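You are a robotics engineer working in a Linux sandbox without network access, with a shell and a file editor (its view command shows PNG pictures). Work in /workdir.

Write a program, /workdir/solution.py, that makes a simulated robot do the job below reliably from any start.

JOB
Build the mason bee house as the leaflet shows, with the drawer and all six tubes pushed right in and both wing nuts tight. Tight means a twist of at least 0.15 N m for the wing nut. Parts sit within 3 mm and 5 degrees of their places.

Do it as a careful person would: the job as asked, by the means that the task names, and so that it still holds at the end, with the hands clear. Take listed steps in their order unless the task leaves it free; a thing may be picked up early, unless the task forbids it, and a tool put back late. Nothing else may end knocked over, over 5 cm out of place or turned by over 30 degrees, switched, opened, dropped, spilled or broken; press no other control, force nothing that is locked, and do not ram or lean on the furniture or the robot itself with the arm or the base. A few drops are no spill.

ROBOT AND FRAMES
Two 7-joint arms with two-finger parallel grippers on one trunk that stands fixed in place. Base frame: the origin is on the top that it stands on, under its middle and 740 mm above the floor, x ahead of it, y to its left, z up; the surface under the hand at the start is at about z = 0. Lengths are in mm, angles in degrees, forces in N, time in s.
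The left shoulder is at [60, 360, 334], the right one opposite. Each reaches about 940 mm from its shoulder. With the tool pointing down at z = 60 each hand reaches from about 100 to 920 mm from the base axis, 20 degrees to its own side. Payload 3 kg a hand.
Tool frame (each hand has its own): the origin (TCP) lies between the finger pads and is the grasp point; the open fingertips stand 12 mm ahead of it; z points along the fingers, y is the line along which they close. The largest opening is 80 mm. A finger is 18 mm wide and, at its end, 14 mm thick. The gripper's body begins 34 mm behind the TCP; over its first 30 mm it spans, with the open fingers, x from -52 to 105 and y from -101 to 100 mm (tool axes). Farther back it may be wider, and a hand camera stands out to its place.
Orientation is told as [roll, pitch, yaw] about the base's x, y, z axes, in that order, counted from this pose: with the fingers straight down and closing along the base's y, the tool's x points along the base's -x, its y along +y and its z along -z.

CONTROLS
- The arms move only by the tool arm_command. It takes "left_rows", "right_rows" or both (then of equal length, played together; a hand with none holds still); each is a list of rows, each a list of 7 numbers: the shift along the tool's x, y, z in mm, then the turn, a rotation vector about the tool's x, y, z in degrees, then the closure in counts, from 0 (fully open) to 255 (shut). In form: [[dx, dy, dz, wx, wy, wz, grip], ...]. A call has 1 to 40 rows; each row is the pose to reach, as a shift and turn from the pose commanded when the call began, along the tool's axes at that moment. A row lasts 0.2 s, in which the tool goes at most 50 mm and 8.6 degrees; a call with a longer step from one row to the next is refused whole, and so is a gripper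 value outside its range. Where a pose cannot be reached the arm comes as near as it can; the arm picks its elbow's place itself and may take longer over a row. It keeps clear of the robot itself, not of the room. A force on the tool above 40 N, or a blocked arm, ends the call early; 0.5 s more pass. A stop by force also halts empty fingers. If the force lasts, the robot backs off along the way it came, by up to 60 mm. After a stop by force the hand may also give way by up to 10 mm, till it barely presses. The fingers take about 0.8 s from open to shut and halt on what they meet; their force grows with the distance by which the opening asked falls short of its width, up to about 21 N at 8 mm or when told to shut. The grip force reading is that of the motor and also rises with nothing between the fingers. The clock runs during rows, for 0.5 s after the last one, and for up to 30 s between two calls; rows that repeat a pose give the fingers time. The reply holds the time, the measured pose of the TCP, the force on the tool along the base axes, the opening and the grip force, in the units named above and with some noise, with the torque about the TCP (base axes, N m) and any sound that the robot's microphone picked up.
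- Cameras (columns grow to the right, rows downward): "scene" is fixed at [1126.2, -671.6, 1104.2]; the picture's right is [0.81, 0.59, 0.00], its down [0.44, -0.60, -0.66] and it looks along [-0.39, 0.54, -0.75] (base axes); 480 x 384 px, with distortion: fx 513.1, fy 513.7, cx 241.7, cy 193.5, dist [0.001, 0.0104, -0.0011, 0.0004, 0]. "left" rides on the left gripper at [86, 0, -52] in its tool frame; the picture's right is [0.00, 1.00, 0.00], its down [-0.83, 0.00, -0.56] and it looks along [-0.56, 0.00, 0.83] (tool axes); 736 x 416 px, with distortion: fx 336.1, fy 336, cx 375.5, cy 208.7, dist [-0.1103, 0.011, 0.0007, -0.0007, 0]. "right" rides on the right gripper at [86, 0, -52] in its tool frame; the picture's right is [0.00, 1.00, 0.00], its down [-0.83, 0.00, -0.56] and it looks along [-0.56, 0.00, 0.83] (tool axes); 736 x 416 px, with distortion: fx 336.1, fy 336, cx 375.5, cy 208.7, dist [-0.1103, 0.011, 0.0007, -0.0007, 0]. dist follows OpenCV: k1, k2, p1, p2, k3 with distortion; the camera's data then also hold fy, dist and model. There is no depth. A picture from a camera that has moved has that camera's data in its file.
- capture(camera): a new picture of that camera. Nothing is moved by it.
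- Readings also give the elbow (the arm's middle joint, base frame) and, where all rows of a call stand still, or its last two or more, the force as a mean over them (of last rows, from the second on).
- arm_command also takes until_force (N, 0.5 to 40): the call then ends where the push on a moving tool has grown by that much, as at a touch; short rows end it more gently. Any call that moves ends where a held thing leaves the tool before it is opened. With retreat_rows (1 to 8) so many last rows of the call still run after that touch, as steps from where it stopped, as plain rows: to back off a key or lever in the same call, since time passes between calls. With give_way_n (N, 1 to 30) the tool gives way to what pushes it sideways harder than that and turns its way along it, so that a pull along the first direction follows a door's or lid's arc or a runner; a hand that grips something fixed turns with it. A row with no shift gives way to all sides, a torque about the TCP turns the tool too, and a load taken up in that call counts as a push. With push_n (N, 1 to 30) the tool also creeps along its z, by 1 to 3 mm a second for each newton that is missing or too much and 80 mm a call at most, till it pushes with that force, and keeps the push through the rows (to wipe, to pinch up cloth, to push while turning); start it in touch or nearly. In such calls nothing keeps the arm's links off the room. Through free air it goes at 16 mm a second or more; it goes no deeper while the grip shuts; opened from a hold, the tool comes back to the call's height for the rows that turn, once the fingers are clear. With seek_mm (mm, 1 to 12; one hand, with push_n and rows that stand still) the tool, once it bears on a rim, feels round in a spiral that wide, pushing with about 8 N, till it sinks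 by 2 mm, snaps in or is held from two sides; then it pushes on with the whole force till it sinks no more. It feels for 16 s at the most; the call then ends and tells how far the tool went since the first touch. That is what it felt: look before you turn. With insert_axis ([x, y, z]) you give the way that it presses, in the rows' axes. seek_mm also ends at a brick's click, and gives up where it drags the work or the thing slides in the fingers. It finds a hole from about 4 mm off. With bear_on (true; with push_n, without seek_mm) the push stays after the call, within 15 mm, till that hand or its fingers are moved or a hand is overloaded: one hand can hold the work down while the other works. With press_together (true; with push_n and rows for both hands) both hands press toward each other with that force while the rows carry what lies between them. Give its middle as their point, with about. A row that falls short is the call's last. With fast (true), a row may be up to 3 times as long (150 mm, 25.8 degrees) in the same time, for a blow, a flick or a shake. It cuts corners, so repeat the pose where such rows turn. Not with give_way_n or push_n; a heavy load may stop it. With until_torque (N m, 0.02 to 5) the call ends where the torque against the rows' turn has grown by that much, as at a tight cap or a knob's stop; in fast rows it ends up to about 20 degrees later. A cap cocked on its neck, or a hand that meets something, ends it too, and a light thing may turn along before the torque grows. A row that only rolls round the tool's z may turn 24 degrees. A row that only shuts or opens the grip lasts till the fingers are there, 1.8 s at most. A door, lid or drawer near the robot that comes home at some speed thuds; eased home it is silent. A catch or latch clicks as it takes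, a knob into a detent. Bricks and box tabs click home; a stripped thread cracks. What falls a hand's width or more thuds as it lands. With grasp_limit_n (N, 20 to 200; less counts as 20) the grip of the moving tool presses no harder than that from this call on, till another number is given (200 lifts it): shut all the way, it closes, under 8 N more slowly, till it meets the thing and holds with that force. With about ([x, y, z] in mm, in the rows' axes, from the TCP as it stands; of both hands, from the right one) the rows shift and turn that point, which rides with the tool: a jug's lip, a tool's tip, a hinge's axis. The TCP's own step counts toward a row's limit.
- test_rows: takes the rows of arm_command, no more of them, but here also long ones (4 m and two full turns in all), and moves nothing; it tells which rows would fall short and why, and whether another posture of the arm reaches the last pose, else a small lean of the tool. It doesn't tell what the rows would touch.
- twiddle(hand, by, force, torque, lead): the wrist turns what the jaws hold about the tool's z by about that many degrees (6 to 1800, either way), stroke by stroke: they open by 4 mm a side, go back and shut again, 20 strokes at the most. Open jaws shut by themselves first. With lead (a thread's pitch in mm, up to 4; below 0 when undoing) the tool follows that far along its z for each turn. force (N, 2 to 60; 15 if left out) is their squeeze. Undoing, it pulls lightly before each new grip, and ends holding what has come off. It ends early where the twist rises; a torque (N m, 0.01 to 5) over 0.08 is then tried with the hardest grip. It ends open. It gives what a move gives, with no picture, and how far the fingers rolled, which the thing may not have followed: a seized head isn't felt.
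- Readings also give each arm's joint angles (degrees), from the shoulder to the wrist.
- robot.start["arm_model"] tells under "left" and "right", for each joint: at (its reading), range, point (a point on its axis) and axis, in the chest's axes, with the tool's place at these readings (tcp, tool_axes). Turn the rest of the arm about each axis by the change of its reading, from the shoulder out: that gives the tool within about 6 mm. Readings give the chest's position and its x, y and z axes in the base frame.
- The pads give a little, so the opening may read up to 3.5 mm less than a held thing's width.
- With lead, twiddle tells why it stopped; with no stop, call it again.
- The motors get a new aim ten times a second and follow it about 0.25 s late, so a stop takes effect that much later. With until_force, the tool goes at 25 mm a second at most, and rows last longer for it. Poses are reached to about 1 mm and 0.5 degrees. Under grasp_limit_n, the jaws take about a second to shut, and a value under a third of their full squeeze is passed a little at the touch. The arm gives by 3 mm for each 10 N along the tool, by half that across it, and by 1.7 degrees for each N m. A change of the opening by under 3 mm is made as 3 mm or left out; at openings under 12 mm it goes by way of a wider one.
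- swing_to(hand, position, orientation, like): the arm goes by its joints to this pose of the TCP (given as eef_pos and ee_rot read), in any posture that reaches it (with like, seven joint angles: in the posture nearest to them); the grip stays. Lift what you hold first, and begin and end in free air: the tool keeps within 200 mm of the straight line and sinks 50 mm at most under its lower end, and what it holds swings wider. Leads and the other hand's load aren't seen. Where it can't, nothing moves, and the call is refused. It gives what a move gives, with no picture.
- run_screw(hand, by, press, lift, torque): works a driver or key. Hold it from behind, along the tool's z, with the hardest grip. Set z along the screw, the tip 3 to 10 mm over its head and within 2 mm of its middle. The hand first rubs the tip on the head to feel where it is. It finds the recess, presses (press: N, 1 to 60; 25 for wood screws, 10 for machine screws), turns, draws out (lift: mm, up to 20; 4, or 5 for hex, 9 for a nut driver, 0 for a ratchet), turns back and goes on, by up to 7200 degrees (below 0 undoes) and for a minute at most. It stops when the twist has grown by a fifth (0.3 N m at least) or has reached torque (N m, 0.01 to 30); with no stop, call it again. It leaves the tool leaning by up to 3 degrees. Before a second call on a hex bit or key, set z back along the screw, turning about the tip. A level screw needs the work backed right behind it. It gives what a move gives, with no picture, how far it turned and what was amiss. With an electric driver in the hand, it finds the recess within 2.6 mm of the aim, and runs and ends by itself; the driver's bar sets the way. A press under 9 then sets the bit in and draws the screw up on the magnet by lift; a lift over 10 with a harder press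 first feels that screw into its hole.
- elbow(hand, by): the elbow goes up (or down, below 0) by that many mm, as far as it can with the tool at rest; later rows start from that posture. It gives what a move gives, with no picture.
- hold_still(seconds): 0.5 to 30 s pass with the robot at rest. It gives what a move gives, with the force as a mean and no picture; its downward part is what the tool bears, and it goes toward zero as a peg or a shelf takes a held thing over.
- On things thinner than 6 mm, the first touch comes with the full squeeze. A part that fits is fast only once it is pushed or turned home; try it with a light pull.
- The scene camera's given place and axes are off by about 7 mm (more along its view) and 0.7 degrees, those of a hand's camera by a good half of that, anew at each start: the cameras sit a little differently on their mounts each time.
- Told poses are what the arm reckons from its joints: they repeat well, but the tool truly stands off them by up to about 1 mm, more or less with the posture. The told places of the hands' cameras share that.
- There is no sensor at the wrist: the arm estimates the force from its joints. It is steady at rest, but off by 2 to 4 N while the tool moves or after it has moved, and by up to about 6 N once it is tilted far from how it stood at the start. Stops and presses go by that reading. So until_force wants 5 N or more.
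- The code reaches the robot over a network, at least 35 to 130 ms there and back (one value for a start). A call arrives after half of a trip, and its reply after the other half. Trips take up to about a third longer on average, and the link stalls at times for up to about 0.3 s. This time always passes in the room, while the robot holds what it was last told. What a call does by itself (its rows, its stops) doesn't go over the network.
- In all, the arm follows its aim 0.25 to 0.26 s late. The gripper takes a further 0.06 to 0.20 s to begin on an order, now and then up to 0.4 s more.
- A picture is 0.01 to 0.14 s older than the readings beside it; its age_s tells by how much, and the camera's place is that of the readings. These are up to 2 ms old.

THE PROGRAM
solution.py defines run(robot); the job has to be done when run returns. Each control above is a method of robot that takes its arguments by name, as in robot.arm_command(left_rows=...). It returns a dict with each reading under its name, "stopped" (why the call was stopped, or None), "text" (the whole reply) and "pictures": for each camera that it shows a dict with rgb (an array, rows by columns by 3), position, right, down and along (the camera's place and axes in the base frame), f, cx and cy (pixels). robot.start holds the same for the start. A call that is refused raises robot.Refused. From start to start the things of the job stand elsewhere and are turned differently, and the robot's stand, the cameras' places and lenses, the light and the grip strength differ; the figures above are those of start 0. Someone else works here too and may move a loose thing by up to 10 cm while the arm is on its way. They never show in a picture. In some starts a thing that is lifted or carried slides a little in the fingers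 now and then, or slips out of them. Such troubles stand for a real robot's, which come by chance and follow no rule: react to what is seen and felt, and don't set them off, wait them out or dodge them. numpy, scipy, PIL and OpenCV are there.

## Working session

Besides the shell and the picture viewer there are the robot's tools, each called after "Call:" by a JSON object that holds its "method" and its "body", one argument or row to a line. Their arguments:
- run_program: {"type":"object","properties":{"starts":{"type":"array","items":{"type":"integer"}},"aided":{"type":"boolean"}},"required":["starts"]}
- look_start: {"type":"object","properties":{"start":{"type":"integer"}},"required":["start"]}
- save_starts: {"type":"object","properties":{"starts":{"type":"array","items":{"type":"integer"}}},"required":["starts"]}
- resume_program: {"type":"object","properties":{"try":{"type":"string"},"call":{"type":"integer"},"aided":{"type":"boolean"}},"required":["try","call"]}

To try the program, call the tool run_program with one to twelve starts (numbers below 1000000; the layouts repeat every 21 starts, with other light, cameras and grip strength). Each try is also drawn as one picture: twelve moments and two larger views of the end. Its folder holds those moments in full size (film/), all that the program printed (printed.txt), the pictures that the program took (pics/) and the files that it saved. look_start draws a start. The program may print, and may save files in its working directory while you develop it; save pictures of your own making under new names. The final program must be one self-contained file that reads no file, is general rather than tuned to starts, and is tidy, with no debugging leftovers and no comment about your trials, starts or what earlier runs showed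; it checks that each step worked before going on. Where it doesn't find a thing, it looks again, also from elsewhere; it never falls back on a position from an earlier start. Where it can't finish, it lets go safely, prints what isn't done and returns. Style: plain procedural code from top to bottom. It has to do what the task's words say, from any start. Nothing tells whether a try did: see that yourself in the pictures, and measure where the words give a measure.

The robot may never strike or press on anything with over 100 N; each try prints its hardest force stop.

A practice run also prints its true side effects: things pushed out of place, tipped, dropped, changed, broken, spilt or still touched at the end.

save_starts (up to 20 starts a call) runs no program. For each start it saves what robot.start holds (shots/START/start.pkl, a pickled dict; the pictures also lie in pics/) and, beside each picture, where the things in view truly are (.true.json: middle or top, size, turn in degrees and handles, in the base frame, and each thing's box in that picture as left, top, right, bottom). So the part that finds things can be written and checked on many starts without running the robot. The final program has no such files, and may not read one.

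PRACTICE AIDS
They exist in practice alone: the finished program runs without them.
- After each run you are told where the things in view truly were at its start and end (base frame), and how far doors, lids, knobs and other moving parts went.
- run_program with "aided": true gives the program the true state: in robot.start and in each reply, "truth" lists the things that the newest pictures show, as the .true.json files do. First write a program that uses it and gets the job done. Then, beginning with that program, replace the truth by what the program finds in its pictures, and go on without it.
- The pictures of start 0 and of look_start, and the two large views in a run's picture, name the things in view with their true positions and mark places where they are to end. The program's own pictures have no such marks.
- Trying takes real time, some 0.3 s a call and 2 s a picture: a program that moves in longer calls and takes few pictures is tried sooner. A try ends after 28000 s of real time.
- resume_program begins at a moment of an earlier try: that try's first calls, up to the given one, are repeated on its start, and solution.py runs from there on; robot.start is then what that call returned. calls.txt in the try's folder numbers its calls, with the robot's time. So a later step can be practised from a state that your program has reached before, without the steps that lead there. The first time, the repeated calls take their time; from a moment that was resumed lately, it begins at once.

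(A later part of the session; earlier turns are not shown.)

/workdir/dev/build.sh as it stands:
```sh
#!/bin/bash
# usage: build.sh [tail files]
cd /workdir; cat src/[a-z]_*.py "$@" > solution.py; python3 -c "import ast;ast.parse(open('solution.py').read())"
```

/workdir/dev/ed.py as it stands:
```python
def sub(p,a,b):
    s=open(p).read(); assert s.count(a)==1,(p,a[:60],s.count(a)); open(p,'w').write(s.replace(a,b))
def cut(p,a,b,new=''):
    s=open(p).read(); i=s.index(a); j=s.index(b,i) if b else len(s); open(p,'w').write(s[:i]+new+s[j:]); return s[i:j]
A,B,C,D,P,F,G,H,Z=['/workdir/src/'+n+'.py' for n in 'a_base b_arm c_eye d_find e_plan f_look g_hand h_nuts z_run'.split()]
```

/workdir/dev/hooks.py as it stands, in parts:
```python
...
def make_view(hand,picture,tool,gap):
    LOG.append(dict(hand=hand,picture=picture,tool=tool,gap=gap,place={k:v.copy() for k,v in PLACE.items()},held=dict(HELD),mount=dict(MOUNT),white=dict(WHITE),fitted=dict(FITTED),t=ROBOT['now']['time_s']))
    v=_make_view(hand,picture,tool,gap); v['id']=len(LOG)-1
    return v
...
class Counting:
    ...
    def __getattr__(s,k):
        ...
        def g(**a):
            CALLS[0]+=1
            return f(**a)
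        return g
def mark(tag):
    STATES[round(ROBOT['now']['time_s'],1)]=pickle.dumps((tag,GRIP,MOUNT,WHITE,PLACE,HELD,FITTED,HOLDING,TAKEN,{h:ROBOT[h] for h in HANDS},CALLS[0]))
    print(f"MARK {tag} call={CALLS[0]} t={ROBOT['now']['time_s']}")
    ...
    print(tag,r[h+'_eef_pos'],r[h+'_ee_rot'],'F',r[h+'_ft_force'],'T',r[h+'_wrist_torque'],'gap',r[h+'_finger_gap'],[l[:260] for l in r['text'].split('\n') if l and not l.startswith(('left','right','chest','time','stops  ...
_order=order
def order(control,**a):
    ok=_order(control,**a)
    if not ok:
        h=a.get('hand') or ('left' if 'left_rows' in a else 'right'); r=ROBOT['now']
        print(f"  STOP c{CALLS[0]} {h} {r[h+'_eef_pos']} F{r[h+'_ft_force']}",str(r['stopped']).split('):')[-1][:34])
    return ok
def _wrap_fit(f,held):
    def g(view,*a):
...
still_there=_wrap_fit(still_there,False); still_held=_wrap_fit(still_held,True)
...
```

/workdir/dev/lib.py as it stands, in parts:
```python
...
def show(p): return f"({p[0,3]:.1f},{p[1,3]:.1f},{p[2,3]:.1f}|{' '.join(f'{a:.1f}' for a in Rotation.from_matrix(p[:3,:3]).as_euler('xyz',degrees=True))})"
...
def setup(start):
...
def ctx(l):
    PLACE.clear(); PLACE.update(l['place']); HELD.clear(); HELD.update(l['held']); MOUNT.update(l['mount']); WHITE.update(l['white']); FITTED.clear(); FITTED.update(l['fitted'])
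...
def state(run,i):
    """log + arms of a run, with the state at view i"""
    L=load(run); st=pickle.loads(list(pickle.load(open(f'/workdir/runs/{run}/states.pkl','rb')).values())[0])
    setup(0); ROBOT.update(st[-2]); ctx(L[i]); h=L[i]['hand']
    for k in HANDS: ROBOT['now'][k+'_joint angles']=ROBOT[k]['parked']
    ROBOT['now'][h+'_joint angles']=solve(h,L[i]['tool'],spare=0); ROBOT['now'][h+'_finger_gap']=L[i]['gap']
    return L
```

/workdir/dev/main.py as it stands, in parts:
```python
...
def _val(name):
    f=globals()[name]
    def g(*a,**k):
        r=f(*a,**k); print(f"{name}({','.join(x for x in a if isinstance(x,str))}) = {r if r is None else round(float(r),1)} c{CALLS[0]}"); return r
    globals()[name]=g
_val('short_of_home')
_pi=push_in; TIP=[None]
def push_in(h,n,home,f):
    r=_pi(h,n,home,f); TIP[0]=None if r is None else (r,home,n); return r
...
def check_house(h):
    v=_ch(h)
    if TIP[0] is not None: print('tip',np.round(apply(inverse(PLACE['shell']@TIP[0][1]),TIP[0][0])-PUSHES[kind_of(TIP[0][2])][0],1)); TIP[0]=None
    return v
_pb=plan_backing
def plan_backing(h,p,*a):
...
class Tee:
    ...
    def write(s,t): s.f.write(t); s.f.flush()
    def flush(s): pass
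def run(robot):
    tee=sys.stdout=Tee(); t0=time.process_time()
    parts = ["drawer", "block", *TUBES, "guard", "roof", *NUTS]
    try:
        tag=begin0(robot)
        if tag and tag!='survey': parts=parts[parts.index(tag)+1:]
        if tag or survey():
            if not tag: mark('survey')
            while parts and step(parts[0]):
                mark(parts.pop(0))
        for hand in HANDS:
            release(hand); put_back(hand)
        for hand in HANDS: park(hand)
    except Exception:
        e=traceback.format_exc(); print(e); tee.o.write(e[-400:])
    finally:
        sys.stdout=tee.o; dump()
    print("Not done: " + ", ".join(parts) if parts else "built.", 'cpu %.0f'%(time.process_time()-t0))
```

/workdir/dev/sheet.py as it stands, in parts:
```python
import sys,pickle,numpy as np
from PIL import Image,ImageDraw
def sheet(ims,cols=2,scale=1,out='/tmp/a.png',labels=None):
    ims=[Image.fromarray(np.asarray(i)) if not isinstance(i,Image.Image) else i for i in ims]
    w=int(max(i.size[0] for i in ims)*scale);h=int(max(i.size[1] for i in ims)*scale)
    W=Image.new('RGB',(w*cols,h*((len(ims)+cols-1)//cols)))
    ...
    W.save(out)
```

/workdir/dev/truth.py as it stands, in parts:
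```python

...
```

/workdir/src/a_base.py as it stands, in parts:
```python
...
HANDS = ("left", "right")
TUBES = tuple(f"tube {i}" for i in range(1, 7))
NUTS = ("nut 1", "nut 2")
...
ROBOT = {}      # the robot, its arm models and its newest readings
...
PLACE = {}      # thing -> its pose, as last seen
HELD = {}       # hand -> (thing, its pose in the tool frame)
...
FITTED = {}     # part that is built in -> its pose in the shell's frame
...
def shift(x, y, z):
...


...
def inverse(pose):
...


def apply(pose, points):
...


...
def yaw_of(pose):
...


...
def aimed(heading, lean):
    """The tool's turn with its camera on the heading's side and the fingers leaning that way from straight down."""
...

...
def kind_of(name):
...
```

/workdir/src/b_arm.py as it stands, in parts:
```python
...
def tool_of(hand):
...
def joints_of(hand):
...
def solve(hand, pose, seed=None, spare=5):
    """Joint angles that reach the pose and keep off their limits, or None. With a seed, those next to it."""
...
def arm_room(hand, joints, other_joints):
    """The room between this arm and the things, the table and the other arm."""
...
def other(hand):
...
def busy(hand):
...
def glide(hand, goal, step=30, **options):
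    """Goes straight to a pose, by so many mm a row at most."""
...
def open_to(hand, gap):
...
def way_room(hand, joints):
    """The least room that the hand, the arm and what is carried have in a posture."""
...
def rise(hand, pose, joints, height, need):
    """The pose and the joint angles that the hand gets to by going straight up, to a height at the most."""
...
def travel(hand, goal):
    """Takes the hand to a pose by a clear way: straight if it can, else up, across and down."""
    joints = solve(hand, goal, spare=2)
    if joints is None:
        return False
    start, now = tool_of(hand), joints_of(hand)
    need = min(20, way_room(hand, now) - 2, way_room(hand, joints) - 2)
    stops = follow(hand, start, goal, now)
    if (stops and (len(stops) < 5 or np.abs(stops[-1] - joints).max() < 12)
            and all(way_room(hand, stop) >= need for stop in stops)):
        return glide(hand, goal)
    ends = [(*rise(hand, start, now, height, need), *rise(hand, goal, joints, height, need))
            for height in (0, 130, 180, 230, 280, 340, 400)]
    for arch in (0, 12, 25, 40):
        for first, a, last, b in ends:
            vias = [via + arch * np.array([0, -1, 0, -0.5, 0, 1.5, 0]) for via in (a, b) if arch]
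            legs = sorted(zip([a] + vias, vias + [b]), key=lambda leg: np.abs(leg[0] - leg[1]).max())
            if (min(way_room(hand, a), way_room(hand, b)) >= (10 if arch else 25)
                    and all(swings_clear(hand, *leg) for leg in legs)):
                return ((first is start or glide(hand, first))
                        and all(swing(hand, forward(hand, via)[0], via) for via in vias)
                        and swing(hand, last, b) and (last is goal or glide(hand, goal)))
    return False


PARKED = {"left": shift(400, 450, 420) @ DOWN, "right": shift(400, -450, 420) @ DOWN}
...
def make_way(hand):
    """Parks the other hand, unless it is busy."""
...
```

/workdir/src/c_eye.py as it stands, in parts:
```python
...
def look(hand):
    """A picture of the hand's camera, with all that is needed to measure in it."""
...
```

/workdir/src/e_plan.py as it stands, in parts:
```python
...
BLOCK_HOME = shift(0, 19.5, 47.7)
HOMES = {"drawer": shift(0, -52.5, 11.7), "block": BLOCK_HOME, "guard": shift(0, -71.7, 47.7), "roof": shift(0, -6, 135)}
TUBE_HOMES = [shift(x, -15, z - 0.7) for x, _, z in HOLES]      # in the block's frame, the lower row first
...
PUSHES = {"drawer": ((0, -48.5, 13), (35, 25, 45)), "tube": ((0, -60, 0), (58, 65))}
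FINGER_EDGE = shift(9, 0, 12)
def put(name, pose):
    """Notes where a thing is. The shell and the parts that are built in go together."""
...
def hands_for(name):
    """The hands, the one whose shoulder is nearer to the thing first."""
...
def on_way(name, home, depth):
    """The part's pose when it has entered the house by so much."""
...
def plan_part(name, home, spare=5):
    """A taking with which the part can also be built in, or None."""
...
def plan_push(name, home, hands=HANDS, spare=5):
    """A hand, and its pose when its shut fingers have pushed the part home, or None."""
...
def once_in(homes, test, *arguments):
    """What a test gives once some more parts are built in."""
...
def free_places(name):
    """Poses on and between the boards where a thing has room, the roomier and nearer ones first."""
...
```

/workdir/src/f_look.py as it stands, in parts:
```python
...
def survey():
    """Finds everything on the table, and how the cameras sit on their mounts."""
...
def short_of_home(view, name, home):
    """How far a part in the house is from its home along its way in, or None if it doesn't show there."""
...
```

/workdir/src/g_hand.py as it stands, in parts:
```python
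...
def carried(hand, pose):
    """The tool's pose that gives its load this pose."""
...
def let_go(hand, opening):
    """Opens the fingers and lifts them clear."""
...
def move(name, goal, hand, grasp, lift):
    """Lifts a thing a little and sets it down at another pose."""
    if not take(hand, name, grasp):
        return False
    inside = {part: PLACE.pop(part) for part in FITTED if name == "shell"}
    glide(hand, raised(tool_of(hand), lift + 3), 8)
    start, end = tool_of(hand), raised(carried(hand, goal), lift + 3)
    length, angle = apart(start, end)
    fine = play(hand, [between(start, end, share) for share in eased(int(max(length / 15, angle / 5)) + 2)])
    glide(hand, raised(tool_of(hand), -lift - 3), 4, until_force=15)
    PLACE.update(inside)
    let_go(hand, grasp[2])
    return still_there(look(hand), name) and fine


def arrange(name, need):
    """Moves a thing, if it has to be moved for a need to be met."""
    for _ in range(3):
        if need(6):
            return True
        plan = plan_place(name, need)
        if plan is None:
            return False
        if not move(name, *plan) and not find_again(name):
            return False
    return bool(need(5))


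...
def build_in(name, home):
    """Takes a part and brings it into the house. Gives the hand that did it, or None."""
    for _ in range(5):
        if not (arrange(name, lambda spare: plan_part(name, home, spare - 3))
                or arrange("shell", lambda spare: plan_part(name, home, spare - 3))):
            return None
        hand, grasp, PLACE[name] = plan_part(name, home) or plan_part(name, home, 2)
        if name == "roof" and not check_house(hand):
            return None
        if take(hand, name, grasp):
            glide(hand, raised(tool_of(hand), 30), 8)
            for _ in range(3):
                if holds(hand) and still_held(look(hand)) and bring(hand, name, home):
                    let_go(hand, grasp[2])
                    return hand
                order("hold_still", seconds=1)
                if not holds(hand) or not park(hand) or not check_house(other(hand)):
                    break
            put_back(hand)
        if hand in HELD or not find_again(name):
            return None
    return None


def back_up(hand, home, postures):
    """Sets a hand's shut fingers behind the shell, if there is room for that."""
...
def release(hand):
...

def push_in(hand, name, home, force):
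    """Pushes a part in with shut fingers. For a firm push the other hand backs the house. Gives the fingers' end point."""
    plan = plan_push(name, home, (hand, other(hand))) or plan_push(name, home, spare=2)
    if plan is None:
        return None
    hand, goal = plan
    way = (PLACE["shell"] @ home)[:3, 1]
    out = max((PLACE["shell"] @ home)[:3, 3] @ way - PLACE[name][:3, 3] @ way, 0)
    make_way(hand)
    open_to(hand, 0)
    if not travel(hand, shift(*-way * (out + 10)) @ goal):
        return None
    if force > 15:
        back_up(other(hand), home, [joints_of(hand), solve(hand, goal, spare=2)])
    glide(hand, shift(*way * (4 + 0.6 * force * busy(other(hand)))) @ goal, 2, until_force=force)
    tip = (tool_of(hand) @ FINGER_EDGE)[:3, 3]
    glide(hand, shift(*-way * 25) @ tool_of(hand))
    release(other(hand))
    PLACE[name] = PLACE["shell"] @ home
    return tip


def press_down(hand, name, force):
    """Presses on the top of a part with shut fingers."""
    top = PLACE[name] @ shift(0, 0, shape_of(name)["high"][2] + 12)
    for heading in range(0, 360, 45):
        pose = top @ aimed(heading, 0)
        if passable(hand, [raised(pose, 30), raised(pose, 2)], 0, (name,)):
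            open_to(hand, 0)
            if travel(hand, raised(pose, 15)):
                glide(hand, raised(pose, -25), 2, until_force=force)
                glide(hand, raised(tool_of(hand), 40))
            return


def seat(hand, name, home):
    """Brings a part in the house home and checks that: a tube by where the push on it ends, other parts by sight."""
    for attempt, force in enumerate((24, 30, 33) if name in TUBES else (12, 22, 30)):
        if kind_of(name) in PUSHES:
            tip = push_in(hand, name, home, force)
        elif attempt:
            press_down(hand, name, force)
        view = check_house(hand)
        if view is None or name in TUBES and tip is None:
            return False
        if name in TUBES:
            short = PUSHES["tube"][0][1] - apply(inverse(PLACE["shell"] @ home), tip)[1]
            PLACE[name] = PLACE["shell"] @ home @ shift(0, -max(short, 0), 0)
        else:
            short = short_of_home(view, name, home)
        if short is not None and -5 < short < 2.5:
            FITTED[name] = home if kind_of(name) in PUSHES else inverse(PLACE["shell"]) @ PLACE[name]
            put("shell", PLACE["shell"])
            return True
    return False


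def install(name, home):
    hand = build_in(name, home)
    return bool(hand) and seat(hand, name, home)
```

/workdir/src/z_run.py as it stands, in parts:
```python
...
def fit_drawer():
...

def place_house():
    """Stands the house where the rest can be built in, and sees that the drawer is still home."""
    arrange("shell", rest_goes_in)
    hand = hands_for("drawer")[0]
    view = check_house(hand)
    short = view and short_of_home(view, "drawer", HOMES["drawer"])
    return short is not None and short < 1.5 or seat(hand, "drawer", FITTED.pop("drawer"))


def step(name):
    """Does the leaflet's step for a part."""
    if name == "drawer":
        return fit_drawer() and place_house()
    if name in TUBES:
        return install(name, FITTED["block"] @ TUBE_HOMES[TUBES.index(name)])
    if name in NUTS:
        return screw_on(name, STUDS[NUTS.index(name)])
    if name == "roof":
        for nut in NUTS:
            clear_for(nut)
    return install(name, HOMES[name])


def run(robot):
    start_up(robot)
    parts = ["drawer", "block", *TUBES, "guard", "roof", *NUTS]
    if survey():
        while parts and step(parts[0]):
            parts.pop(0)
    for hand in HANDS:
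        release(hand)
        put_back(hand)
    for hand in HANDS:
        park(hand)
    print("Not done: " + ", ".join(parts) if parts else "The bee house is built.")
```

```bash
cd /workdir; for s in 46 44 47; do echo == $s; cut -c1-140 runs/036_start$s/full.txt | sed -n '/bring(right,tube 1)/,$p' | grep -v held; done; echo == 31;  cut -c1-140 runs/036_start31/full.txt | sed -n '/MARK drawer/,$p'
```

```text
== 46
bring(right,tube 1) -> True c276
backing left (-34.3,98.5,74.7|180.0 -55.0 -90.0)
  v46 shell (-0.4,1.9,0.3|-0.0 0.1 1.3) 0.84
tip [ 5.7  8.1 -0.7]
backing left (-34.3,98.5,74.7|180.0 -55.0 -90.0)
  v47 shell (-1.5,2.3,-0.1|-0.0 -0.0 1.2) 0.81
tip [ 7.  10.5  0.2]
backing left (-34.3,98.5,74.7|180.0 -55.0 -90.0)
  v48 shell (-2.5,1.5,-0.3|-0.1 -0.0 0.1) 0.82
tip [ 8.4 11.1  0.4]
== 44
bring(right,tube 1) -> True c197
backing left (-33.0,98.5,74.2|-180.0 -55.0 -90.0)
  v30 shell (-2.3,1.4,0.1|-0.2 0.4 1.0) 0.89
tip [ 5.8  9.3 -0.2]
backing left (-33.0,98.5,74.2|-180.0 -55.0 -90.0)
  v31 shell (-2.2,2.1,0.2|-0.1 0.1 0.5) 0.87
tip [ 6.4 10.7 -0.4]
backing left (-33.0,98.5,74.2|-180.0 -55.0 -90.0)
  v32 shell (-2.9,1.8,0.0|0.1 -0.1 0.8) 0.86
tip [ 7.1 12.   0. ]
== 47
bring(right,tube 1) -> True c272
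backing left (-33.1,98.5,74.3|180.0 -55.0 -90.0)
  v42 shell (-1.6,2.7,0.0|-0.1 -0.1 1.2) 0.84
tip [ 5.7  9.1 -0.9]
backing left (-33.1,98.5,74.3|180.0 -55.0 -90.0)
  v43 shell (-2.2,2.7,0.3|0.0 -0.1 1.5) 0.82
tip [ 7.5 11.4 -1.1]
backing left (-33.1,98.5,74.3|180.0 -55.0 -90.0)
  v44 shell (-2.9,3.8,-0.2|0.0 -0.0 0.7) 0.84
tip [ 7.9 11.  -1.1]
== 31
MARK drawer call=165 t=302.1
  v26 block (-0.1,0.5,0.2|0.0 -0.1 0.0) 0.92
  v27 held block (-0.2,0.1,-0.0|0.1 0.1 -0.1) 0.92
travel(left) -> False c181
bring(left,block) -> False c181
  v28 shell (0.1,0.2,-0.1|-0.1 -0.1 -0.1) 0.79
  v29 held block (0.0,-0.1,0.1|0.1 -0.0 0.0) 0.91
  v30 held block (-0.1,-11.1,-0.3|-8.5 0.1 -0.2) 0.91
  v30 shell (-0.1,-0.0,-0.1|0.1 0.3 -0.1) 0.91
  v31 held block (0.0,0.0,0.1|0.1 -0.0 0.0) 0.91
  v31 shell (0.0,0.1,-0.1|0.0 0.1 -0.1) 0.91
  v32 held block (0.0,0.0,0.0|0.1 -0.0 0.0) 0.91
  v32 shell (0.1,0.2,-0.1|0.1 -0.1 0.1) 0.93
  v33 held block (0.0,-0.0,0.0|-0.0 -0.0 0.0) 0.92
  v33 shell (-0.1,0.2,-0.1|0.0 -0.0 0.1) 0.94
  v34 held block (0.0,0.0,-0.0|0.0 -0.0 0.0) 0.89
  v34 shell (-0.1,-0.6,-0.1|0.0 0.0 0.1) 0.96
  v35 held block (0.0,-0.0,-0.0|0.0 -0.0 0.0) 0.89
  v35 shell (0.0,0.0,-0.1|0.0 -0.0 -0.0) 0.98
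  v36 held block (0.0,-0.0,0.0|-0.0 -0.0 -0.0) 0.90
  v36 shell (0.2,0.0,-0.0|-0.0 -0.1 0.1) 0.94
  v37 held block (-0.0,0.0,-0.0|0.0 0.0 -0.0) 0.89
  v37 shell (-0.1,0.2,-0.0|-0.0 0.0 0.0) 0.94
  v38 held block (0.0,-0.0,-0.0|-0.0 -0.0 0.0) 0.89
  v38 shell (0.1,-0.1,-0.0|-0.0 -0.0 -0.0) 0.92
  v39 held block (0.0,-0.0,0.0|-0.0 -0.0 0.0) 0.89
  v39 shell (-0.1,-0.2,-0.0|-0.0 0.1 -0.3) 0.98
  v40 held block (0.0,0.0,-0.0|0.0 -0.0 -0.0) 0.88
  v40 shell (0.3,-0.0,0.0|-0.0 -0.0 0.2) 0.92
  v41 held block (0.0,-0.0,0.0|-0.0 -0.0 0.0) 0.89
  v41 shell (0.3,-0.1,-0.1|-0.0 -0.1 0.1) 0.92
  v42 held block (-0.0,0.0,-0.0|0.0 0.0 -0.0) 0.90
  v42 shell (-0.0,0.0,-0.1|-0.0 -0.0 -0.2) 0.91
  v43 held block (0.0,-0.0,0.0|-0.0 -0.0 0.0) 0.91
  v43 shell (0.2,0.1,-0.1|-0.0 -0.1 0.1) 0.92
  v44 held block (0.0,0.0,0.0|0.0 -0.0 0.0) 0.90
  v44 shell (-0.1,-0.3,-0.1|-0.0 -0.1 0.3) 0.96
  v45 held block (-0.0,0.0,-0.0|-0.0 0.0 -0.0) 0.91
  v45 shell (-0.3,0.5,0.0|-0.0 0.1 -0.3) 0.95
  v46 held block (0.0,-0.0,0.0|-0.0 -0.0 0.0) 0.91
  v46 shell (0.4,0.1,-0.0|-0.1 0.0 -0.4) 0.93
  v47 held block (0.0,0.0,0.0|0.0 -0.0 0.0) 0.90
  v47 shell (-0.2,0.3,0.0|-0.1 -0.0 0.1) 0.89
  v48 held block (-0.0,0.0,-0.0|0.0 0.0 0.0) 0.89
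  v48 shell (0.1,-0.6,-0.1|-0.0 -0.0 -0.1) 0.92
  v49 held block (0.0,-0.0,0.0|-0.0 -0.0 -0.0) 0.90
  v49 shell (0.3,0.1,0.0|-0.0 -0.1 0.5) 0.95
  v50 held block (-0.0,0.0,-0.0|0.0 0.0 0.0) 0.90
  v50 shell (-0.2,0.2,-0.1|-0.0 0.0 -0.0) 0.92
  v51 held block (-0.0,0.0,-0.0|0.0 0.0 -0.0) 0.91
  v51 shell (-0.0,-0.0,-0.1|-0.0 0.1 -0.4) 0.92
  v52 held block (0.0,-0.0,0.0|-0.0 -0.0 0.0) 0.90
  v52 shell (-0.3,-0.3,0.0|-0.1 -0.0 0.3) 0.95
  v53 held block (0.0,-0.0,0.0|0.0 -0.0 -0.0) 0.90
  v53 shell (0.0,-0.1,0.0|-0.1 0.0 -0.1) 0.95
  v54 held block (-0.0,0.0,-0.0|0.0 0.0 0.0) 0.89
  v54 shell (-0.2,-0.1,-0.1|-0.0 0.0 0.0) 0.97
bring(left,block) -> False c363
  STOP c366 left [467.9, -25.7, 396.1] F[0.4, 0.0, -5.8] None
  STOP c367 left [411.2, -13.1, 461.9] F[6.6, -4.6, -3.2]  the arm was blocked; the commande
travel(left) -> False c367
travel(left) -> False c367
  STOP c368 left [410.8, -13.4, 455.8] F[6.8, -4.0, -5.5]  the force on the tool changed by 
travel(right) -> False c374
find(block) -> False c375
travel(right) -> False c375
travel(left) -> False c376
travel(left) -> False c376
travel(left) -> False c376
travel(left) -> False c376
travel(left) -> False c376
travel(right) -> False c383
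travel(right) -> False c383
travel(right) -> False c383
travel(right) -> False c383
travel(right) -> False c383
travel(right) -> False c383
travel(right) -> False c383
find(block) -> False c383
find_again(block) -> False c383
travel(right) -> False c383
```

```bash
cd /workdir && cut -c1-140 runs/036_start31/full.txt | sed -n '1,/MARK drawer/p' | grep -v held; cat > /tmp/d1.py <<'E'
exec(open('/workdir/dev/lib.py').read())
L=state('036_start31',31)
for i in range(27,36):
    ctx(L[i]); h=L[i]['hand']
    if h in HELD: print(i,show(L[i]['tool']),show(inverse(on_way('block',BLOCK_HOME,0))@L[i]['tool']@HELD[h][1]), np.round(solve(h,L[i]['tool'],spare=-9)))
E
python3 /tmp/d1.py; sed -n '360,376p' runs/036_start31/calls.txt
```

```text
find(tube board) -> False c25
  v9-10 nut 1 r14 (411.1,-190.1,16.3|89.5 2.1 -39.6) 0.44 0.59
  v11-12 nut 2 r14 (548.7,-134.5,8.0|89.8 1.9 10.8) 0.39 0.55
MARK survey call=51 t=101.6
  v13 drawer (-0.3,0.2,-0.3|0.0 0.3 0.0) 0.73
  v15 shell (-1.1,0.1,-0.0|-0.1 0.1 0.2) 0.83
  v16 shell (0.1,-0.6,0.1|-0.2 0.1 0.0) 0.90
  v17 shell (0.5,0.7,0.1|0.1 0.0 -0.2) 0.80
bring(left,drawer) -> True c90
  v18 shell (-0.1,5.1,0.0|0.1 0.1 -0.0) 0.84
tip [ 0.8 -1.5  0.4]
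short_of_home(drawer) = -0.1 c102
plan_place shell (472.3,-37.2,0.2|-0.0 0.3 93.6) -> (468.6,-7.0,0.0|0.0 0.0 -179.8) right lift 30 26s
  v19 shell (0.8,-0.3,-0.1|0.1 -0.3 0.2) 0.89
  v20 shell (0.5,-0.2,0.1|0.2 -0.1 0.0) 0.74
move(shell,right) -> True c122
plan_place shell (468.5,-7.0,0.4|0.1 0.0 -179.8) -> (468.6,-7.0,0.0|0.0 0.0 -179.8) right lift 7 6s
  v21 shell (-0.6,0.2,-0.3|-0.1 -0.1 -0.1) 0.90
  v22 shell (-0.2,0.5,-0.6|0.2 -0.1 0.1) 0.88
move(shell,right) -> True c142
plan_place shell (468.2,-7.2,0.3|-0.1 -0.1 -179.9) -> (468.6,-7.0,0.0|0.0 0.0 -179.8) right lift 7 6s
  v23 shell (0.1,-0.2,0.0|-0.0 -0.0 -0.0) 0.86
  v24 shell (1.3,1.3,-2.7|0.9 -0.1 -0.2) 0.85
move(shell,right) -> True c161
arrange(shell) -> False c161
  v25 shell (-0.1,-0.1,-0.9|0.0 -0.1 0.2) 0.84
short_of_home(drawer) = 0.1 c165
MARK drawer call=165 t=302.1
27 (399.3,-318.6,116.8|-179.8 0.2 -145.8) (69.6,291.9,-98.8|0.3 -0.1 124.2) [63. 53.  1. 70. -1. 57. 98.]
29 (399.8,450.3,420.1|-179.9 0.1 -180.0) (67.9,-477.7,204.7|0.3 0.1 90.0) [-16. -38.   1. 141.   1.  77. -15.]
30 (468.7,-27.9,319.7|-179.7 -0.3 90.0) (0.1,0.2,105.1|-0.2 0.2 0.0) [ 43.   4.   0. 116.  -0.  61. -46.]
31 (468.7,-27.9,319.7|-179.7 -0.3 90.0) (-1.1,-10.6,105.0|-8.8 -0.0 -0.1) [ 43.   4.   0. 116.  -0.  61. -46.]
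32 (468.6,-27.5,312.5|-179.6 0.4 89.9) (-1.1,-9.9,97.8|-8.1 -0.2 -0.1) [ 43.   4.   0. 117.   1.  59. -47.]
33 (468.7,-27.1,324.4|-179.6 0.4 89.9) (-1.0,-10.2,109.8|-8.1 -0.1 -0.1) [ 43.   3.   0. 116.   1.  61. -47.]
34 (467.9,-26.9,312.6|-179.7 1.5 90.0) (-0.1,-9.0,97.9|-7.0 0.0 -0.1) [ 43.   3.   0. 118.   2.  58. -48.]
35 (467.9,-26.9,312.6|-179.7 1.5 90.0) (-0.1,-8.2,98.0|-7.0 -0.0 -0.2) [ 43.   3.   0. 118.   2.  58. -48.]
360 498.5 s capture
361 500.0 s arm_command
362 501.1 s hold_still
363 501.2 s capture
364 502.9 s hold_still
365 504.9 s arm_command
366 507.8 s arm_command
367 509.8 s arm_command
368 511.6 s arm_command
369 513.0 s arm_command
370 516.0 s swing_to
371 520.8 s swing_to
372 522.5 s swing_to
373 523.9 s arm_command
374 525.5 s arm_command
375 526.6 s arm_command
376 530.5 s swing_to
```

View /workdir/runs/036_start31/film.png

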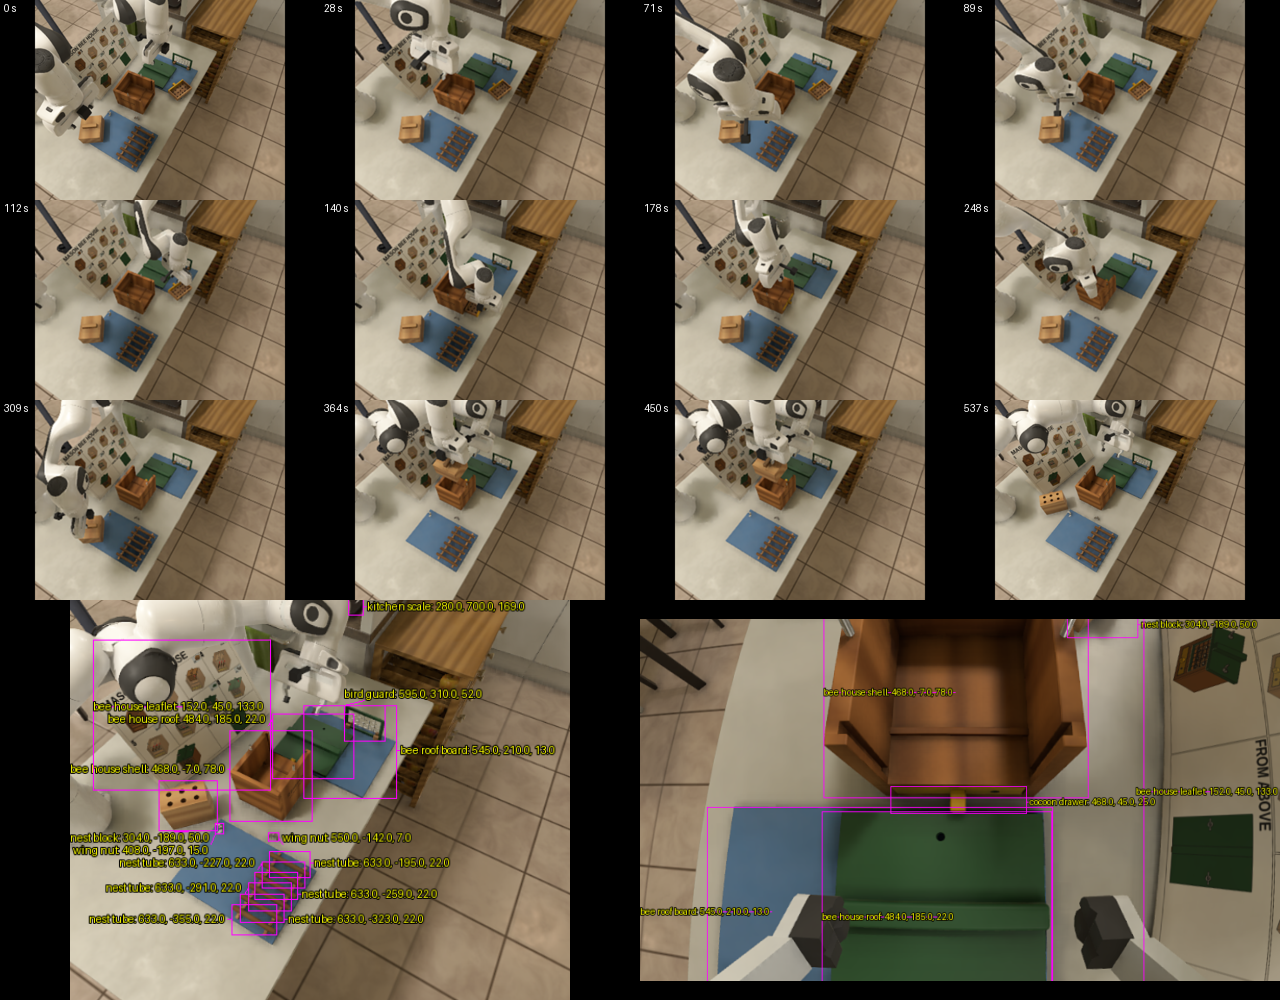

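```bash
cd /workdir && python3 - <<'E'
exec(open('/workdir/dev/ed.py').read())
h='/workdir/dev/hooks.py'
sub(h,"    ok=_order(control,**a)\n","""    ok=_order(control,**a)
    if control!='hold_still':
        h=a.get('hand') or ('left' if 'left_rows' in a else 'right'); r=ROBOT['now']
        MOVES.write(f"c{CALLS[0]} {control[:5]} {h[0]} {ok} {r[h+'_eef_pos']} {r[h+'_ee_rot']} q{np.round(r[h+'_joint angles']).astype(int).tolist()} F{r[h+'_ft_force']} g{r[h+'_finger_gap']} {np.round(a['like']).astype(int).tolist() if 'like' in a else ''} {[l[:200] for l in r['text'].split(chr(10)) if l and not l.startswith(('left','right','chest','time','stops so'))] if ok is not None else REFUSED[0]}\\n"); MOVES.flush()
""")
sub(h,"_order=order\n","_order=order; MOVES=open('moves.txt','w'); REFUSED=['']\n")
sub(h,"            return f(**a)\n","""            try: return f(**a)
            except s.Refused as e: REFUSED[0]=str(e)[:300]; raise
""")
sub(h,"t=ROBOT['now']['time_s']))","t=ROBOT['now']['time_s'],joints={k:joints_of(k) for k in HANDS}))")
E
cat > dev/t9.py <<'E'
def bring(hand,name,home):
    print(travel(hand, carried(hand, on_way(name, home, -16))))
    N[0]+=1
    if N[0]==2: raise SystemError
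N=[0]
E
dev/build.sh dev/hooks.py dev/main.py dev/t9.py
```

```text
(no output)
```

Call:
{"method": "resume_program", "body": {
  "try": "036_start31",
  "call": 165
}}

```text
start 31: the program ran to its end; ended at 346 s after 28 calls; force stops 0; side effects: bee block is still touched; picture: runs/037_start31/film.png
truly, at the start (base frame, mm): bee house shell middle [478.0, -36.0, 78.0], turned 93.0 degrees; cocoon drawer middle [665.0, 136.0, 21.0], turned -109.0 degrees; nest block middle [399.0, -319.0, 50.0], turned -56.0 degrees; nest tube middle [633.0, -355.0, 22.0], turned 90.0 degrees; nest tube middle [633.0, -323.0, 22.0], turned 90.0 degrees; nest tube middle [633.0, -291.0, 22.0], turned 90.0 degrees; nest tube middle [633.0, -259.0, 22.0], turned 90.0 degrees; nest tube middle [633.0, -227.0, 22.0], turned 90.0 degrees; nest tube middle [633.0, -195.0, 22.0], turned 90.0 degrees; bird guard middle [595.0, 310.0, 52.0], turned 180.0 degrees; bee house roof middle [484.0, 185.0, 22.0], turned 90.0 degrees; wing nut middle [550.0, -142.0, 7.0], turned 7.0 degrees; wing nut middle [406.0, -196.0, 15.0], turned -39.0 degrees; bee roof board middle [545.0, 210.0, 13.0], turned 90.0 degrees; nest tube board middle [545.0, -275.0, 11.0], turned 90.0 degrees; bee house leaflet middle [199.0, 55.0, 133.0], turned 92.0 degrees
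truly, at the end (base frame, mm): bee house shell middle [468.0, -7.0, 78.0], turned -180.0 degrees; cocoon drawer middle [468.0, 45.0, 25.0], turned -180.0 degrees; nest block middle [468.0, -23.0, 281.0], turned -180.0 degrees; nest tube middle [633.0, -355.0, 22.0], turned 90.0 degrees; nest tube middle [633.0, -323.0, 22.0], turned 90.0 degrees; nest tube middle [633.0, -291.0, 22.0], turned 90.0 degrees; nest tube middle [633.0, -259.0, 22.0], turned 90.0 degrees; nest tube middle [633.0, -227.0, 22.0], turned 90.0 degrees; nest tube middle [633.0, -195.0, 22.0], turned 90.0 degrees; bird guard middle [595.0, 310.0, 52.0], turned 180.0 degrees; bee house roof middle [484.0, 185.0, 22.0], turned 90.0 degrees; wing nut middle [550.0, -142.0, 7.0], turned 7.0 degrees; wing nut middle [408.0, -197.0, 15.0], turned -39.0 degrees; bee roof board middle [545.0, 210.0, 13.0], turned 90.0 degrees; bee house leaflet middle [199.0, 55.0, 133.0], turned 92.0 degrees; nest tube board middle [545.0, -275.0, 11.0], turned 90.0 degrees
[name])
  File "solution.py", line 1693, in install
    hand = build_in(name, home)
  File "solution.py", line 1607, in build_in
    if holds(hand) and still_held(look(hand)) and bring(hand, name, home):
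                                                  ~~~~~^^^^^^^^^^^^^^^^^^
  File "solution.py", line 2054, in bring
    if N[0]==2: raise SystemError
                ^^^^^^^^^^^^^^^^^
SystemError
Not done: block, tube 1, tube 2, tube 3, tube 4, tube 5, tube 6, guard, roof, nut 1, nut 2 cpu 2
```

```bash
cd /workdir; cut -c1-330 runs/037_start31/moves.txt
```

```text
c166 arm_c l True [467.3, 181.9, 169.6] [0.2, 58.2, 90.3] q[0, 5, 7, 147, 79, 59, 33] F[3.5, -0.7, 0.9] g38.2  []
c167 arm_c l True [467.6, 182.1, 230.2] [0.2, 58.1, 90.4] q[-1, -5, 7, 148, 74, 62, 42] F[0.8, 0.3, -1.2] g38.2  []
c168 swing l True [398.8, -319.5, 142.8] [0.1, -0.1, 34.5] q[64, 51, 0, 69, 0, 60, 98] F[0.5, 2.8, -0.5] g38.2 [63, 51, 0, 69, 0, 60, 98] []
c171 arm_c l True [399.0, -319.4, 116.0] [0.0, 0.1, 34.5] q[64, 53, 0, 69, 0, 58, 98] F[1.6, 1.1, 0.0] g38.2  []
c173 arm_c l True [399.2, -318.0, 115.8] [0.0, -0.4, 34.1] q[64, 53, 0, 70, 0, 58, 98] F[0.4, 1.1, -1.3] g38.2  []
c175 arm_c l True [400.3, -318.4, 115.4] [0.0, 0.2, 34.2] q[63, 53, 0, 69, 0, 58, 97] F[1.1, 1.2, -1.1] g38.2  []
c177 arm_c l True [398.9, -318.9, 88.1] [0.0, -0.3, 34.7] q[64, 56, 0, 69, 0, 56, 98] F[1.0, 0.3, 0.4] g38.2  []
c178 arm_c l True [399.0, -319.0, 88.2] [0.0, -0.2, 34.6] q[64, 56, 0, 69, 0, 56, 98] F[1.4, 0.3, 0.4] g18.0  []
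c179 arm_c l True [398.7, -318.5, 117.5] [0.0, -0.3, 34.7] q[64, 53, 0, 69, 0, 58, 98] F[0.7, -0.7, -4.5] g18.0  []
c183 arm_c l True [398.6, -318.2, 142.7] [0.0, -0.3, 34.7] q[64, 51, 0, 69, 0, 60, 98] F[2.9, 0.5, -3.7] g18.0  []
c184 swing l True [399.7, 450.1, 419.6] [0.2, -0.1, 0.0] q[-16, -38, 1, 141, 0, 77, -15] F[4.1, 0.4, -2.6] g18.0 [-16, -38, 1, 141, 1, 77, -15] []
c185 swing r True [467.5, 157.4, 193.5] [0.1, 45.3, 90.4] q[59, 62, 0, 43, -24, 114, -33] F[-0.6, 0.0, 1.2] g33.8 [60, 61, -1, 44, -23, 114, -33] []
c190 swing l True [326.6, 429.6, 508.5] [0.2, -0.1, 0.0] q[-15, -50, 0, 135, 0, 95, -15] F[3.1, 1.1, -4.5] g18.0 [-16, -50, 1, 135, 0, 95, -15] []
c191 swing l True [416.4, 21.7, 534.2] [0.6, 0.2, -90.8] q[42, -12, 2, 102, 0, 89, -47] F[7.4, 3.1, -1.3] g18.0 [43, -12, 0, 102, 0, 90, -46] ['the right forearm leant on something, up to 8 N']
c192 swing l True [468.2, -26.4, 400.4] [-0.2, -0.2, -89.8] q[41, 0, 3, 108, 0, 72, -46] F[1.3, -0.1, -3.8] g18.0 [43, 0, 0, 108, 0, 72, -46] ['the right forearm leant on something, up to 7 N']
c193 arm_c l True [468.3, -27.0, 319.2] [-0.1, 0.0, -89.7] q[122, 23, -85, 115, 26, 65, -64] F[1.5, -0.5, -1.9] g18.0  []
```

```bash
cd /workdir && cat > dev/o_why.py <<'E'
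exec(open('/workdir/dev/lib.py').read())
from collections import Counter
def why(spare):
    end = PLACE["shell"] @ BLOCK_HOME @ shift(0, -75, 18) @ aimed(90, 58)
    if solve(hands_for(TUBES[5])[0], end, spare=spare) is None: return 'solve'
    done = {"drawer": HOMES["drawer"]}
    for name, home in [("block", BLOCK_HOME), (TUBES[0], BLOCK_HOME @ TUBE_HOMES[0]),
                       (TUBES[5], BLOCK_HOME @ TUBE_HOMES[2]), ("guard", HOMES["guard"]), ("roof", HOMES["roof"])]:
        if not once_in(done, plan_part, name, home, spare): return name+' part'
        if name in TUBES and not once_in(done, plan_push, name, home, HANDS, spare): return name+' push'
        if not once_in(done, goes_in, name, home, spare): return name+' back'
        if name == "roof" and not once_in(done, nuts_in_reach, spare): return 'nuts'
        done[name] = home
    return 'ok' if once_in(done, studs_in_reach, spare // 2) else 'studs'
for s in map(int,sys.argv[1:]):
    setup(s); PLACE['stand']=PLACE['guard']; FITTED['drawer']=HOMES['drawer']; put('shell',PLACE['shell']); S=PLACE['shell']
    G=free_places('shell'); print(s,len(G),{n:show(PLACE[n]) for n in NUTS+('leaflet','block')})
    for spare in (14,8):
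        c=Counter(); ok=[]
        for g in G:
            put('shell',g); w=why(spare); c[w]+=1
            if w in('ok','nuts','studs') or 'back' in w: ok.append(f"{w[-4:]}({g[0,3]:.0f},{g[1,3]:.0f},{yaw_of(g):.0f})")
        print(spare,dict(c),ok[:14])
    put('shell',S)
E
(python3 dev/o_why.py 10 1 > /tmp/p1.txt 2>&1 &  python3 dev/o_why.py 16 4 > /tmp/p2.txt 2>&1; wait); cat /tmp/p1.txt /tmp/p2.txt
cat > /tmp/d1.py <<'E'
exec(open('/workdir/dev/lib.py').read())
L=state('036_start31',27); h='left'
start=L[27]['tool']; now=joints_of(h); goal=carried(h,on_way('block',BLOCK_HOME,-16)); joints=solve(h,goal,spare=2)
print(np.round(now),np.round(joints),way_room(h,now),way_room(h,joints))
for height in (130,230,280,340):
  (first,a),(last,b)=rise(h,start,now,height,20),rise(h,goal,joints,height,20)
  print(show(first),show(last))
  for arch in (0,12):
    vias = [via + arch * np.array([0, -1, 0, -0.5, 0, 1.5, 0]) for via in (a, b) if arch]
    for p,q in zip([a] + vias, vias + [b]): print(arch,[round(way_room(h,j)) for j in np.linspace(p,q,int(np.abs(p-q).max()/8)+3)])
E
python3 /tmp/d1.py
```

```text
Still running in the background as job /tmp/bash_jobs.1000/0787b8f595a9 (pid 7754).
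```

```bash
cd /workdir && python3 - <<'E'
exec(open('/workdir/dev/ed.py').read())
sub(B,'''    joints = solve(hand, goal, spare=2)
    if joints is None:
        return False
''','''    if goal is not PARKED[hand]:
        make_way(hand)
    joints = solve(hand, goal, spare=2)
    if joints is None or arm_room(hand, joints, joints_of(other(hand))) < -4:
        return False
''')
cut(G,'def push_in','def press_down','''def push_in(hand, name, home, force):
    """Pushes a part in with shut fingers; for a firm push the other hand backs the house. Gives how far short it stays."""
    plan = plan_push(name, home, (hand, other(hand))) or plan_push(name, home, spare=2)
    if plan is None:
        return None
    hand, goal = plan
    way = (PLACE["shell"] @ home)[:3, 1]
    out = max((PLACE["shell"] @ home)[:3, 3] @ way - PLACE[name][:3, 3] @ way, 0)
    open_to(hand, 0)
    if not travel(hand, shift(*-way * (out + 10)) @ goal):
        return None
    if force > 15:
        back_up(other(hand), home, [joints_of(hand), solve(hand, goal, spare=2)])
    glide(hand, shift(*way * (1.5 + 0.75 * force * busy(other(hand)))) @ goal, 2, until_force=force)
    view = look(hand)
    PLACE[name] = PLACE["shell"] @ home
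    seen = still_there(view, "shell")
    short = PUSHES[kind_of(name)][0][1] - apply(inverse(PLACE["shell"] @ home) @ view["tool"], FINGER_EDGE[:3, 3])[1]
    PLACE[name] = PLACE["shell"] @ home @ shift(0, -max(short, 0), 0)
    glide(hand, shift(*-way * 25) @ tool_of(hand), 8)
    release(other(hand))
    return short if seen and (force <= 15 or check_house(hand)) else None


''')
cut(G,'def seat','def install','''def seat(hand, name, home):
    """Brings a part in the house home and checks that, by where the push on it ends or by sight."""
    for force in (12, 24, 30):
        if kind_of(name) in PUSHES:
            short = push_in(hand, name, home, force)
        else:
            if force > 15:
                press_down(hand, name, force)
            view = check_house(hand)
            short = view and short_of_home(view, name, home)
        if short is None:
            check_house(hand)
        elif short < (1.3 if kind_of(name) in PUSHES else 2.5):
            FITTED[name] = home if kind_of(name) in PUSHES else inverse(PLACE["shell"]) @ PLACE[name]
            put("shell", PLACE["shell"])
            return True
    return False


''')
sub(G,'''    for _ in range(3):
        if need(6):
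''','''    for spare in (6, 4, 3):
        if need(spare):
''')
sub(G,'return bool(need(5))','return bool(need(3))')
sub(G,'''        if not (arrange(name, lambda spare: plan_part(name, home, spare - 3))
                or arrange("shell", lambda spare: plan_part(name, home, spare - 3))):
            return None
        hand, grasp, PLACE[name] = plan_part(name, home) or plan_part(name, home, 2)
''','''        if not any(arrange(thing, lambda spare: plan_part(name, home, max(spare - 4, 2))) for thing in (name, "shell")):
            return None
        hand, grasp, PLACE[name] = plan_part(name, home, 9) or plan_part(name, home) or plan_part(name, home, 2)
''')
sub(G,'''                    let_go(hand, grasp[2])
                    return hand
''','''                    let_go(hand, grasp[2])
                    if kind_of(name) not in PUSHES or still_there(look(hand), name):
                        return hand
''')
cut(Z,'def place_house','def step','''def drawer_home():
    """Sees that the drawer is still home, and pushes it back if it has crept out."""
    hand = hands_for("drawer")[0]
    view = check_house(hand)
    short = view and short_of_home(view, "drawer", HOMES["drawer"])
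    return short is not None and short < 1.3 or seat(hand, "drawer", FITTED.pop("drawer"))


''')
sub(Z,'''        return fit_drawer() and place_house()
''','''        return fit_drawer()
    if name == "block":
        arrange("shell", rest_goes_in)
''')
sub(Z,'''    if survey():
        while parts and step(parts[0]):
            parts.pop(0)
''','''    if survey():
        while parts and step(parts[0]):
            parts.pop(0)
        if "drawer" in FITTED and not drawer_home():
            parts.insert(0, "drawer")
''')
m='/workdir/dev/main.py'
cut(m,"_pi=push_in","_pb=plan","_val('push_in')\n")
sub(m,"                mark(parts.pop(0))\n","                mark(parts.pop(0))\n            if 'drawer' in FITTED and not drawer_home(): parts.insert(0,'drawer')\n")
E
grep -n "make_way" src/*.py
```

```text
src/b_arm.py:267:        make_way(hand)
src/b_arm.py:298:def make_way(hand):
src/f_look.py:15:            make_way(hand)
src/f_look.py:40:        make_way(hand)
src/f_look.py:117:                make_way(hand)
src/g_hand.py:8:    make_way(hand)
```

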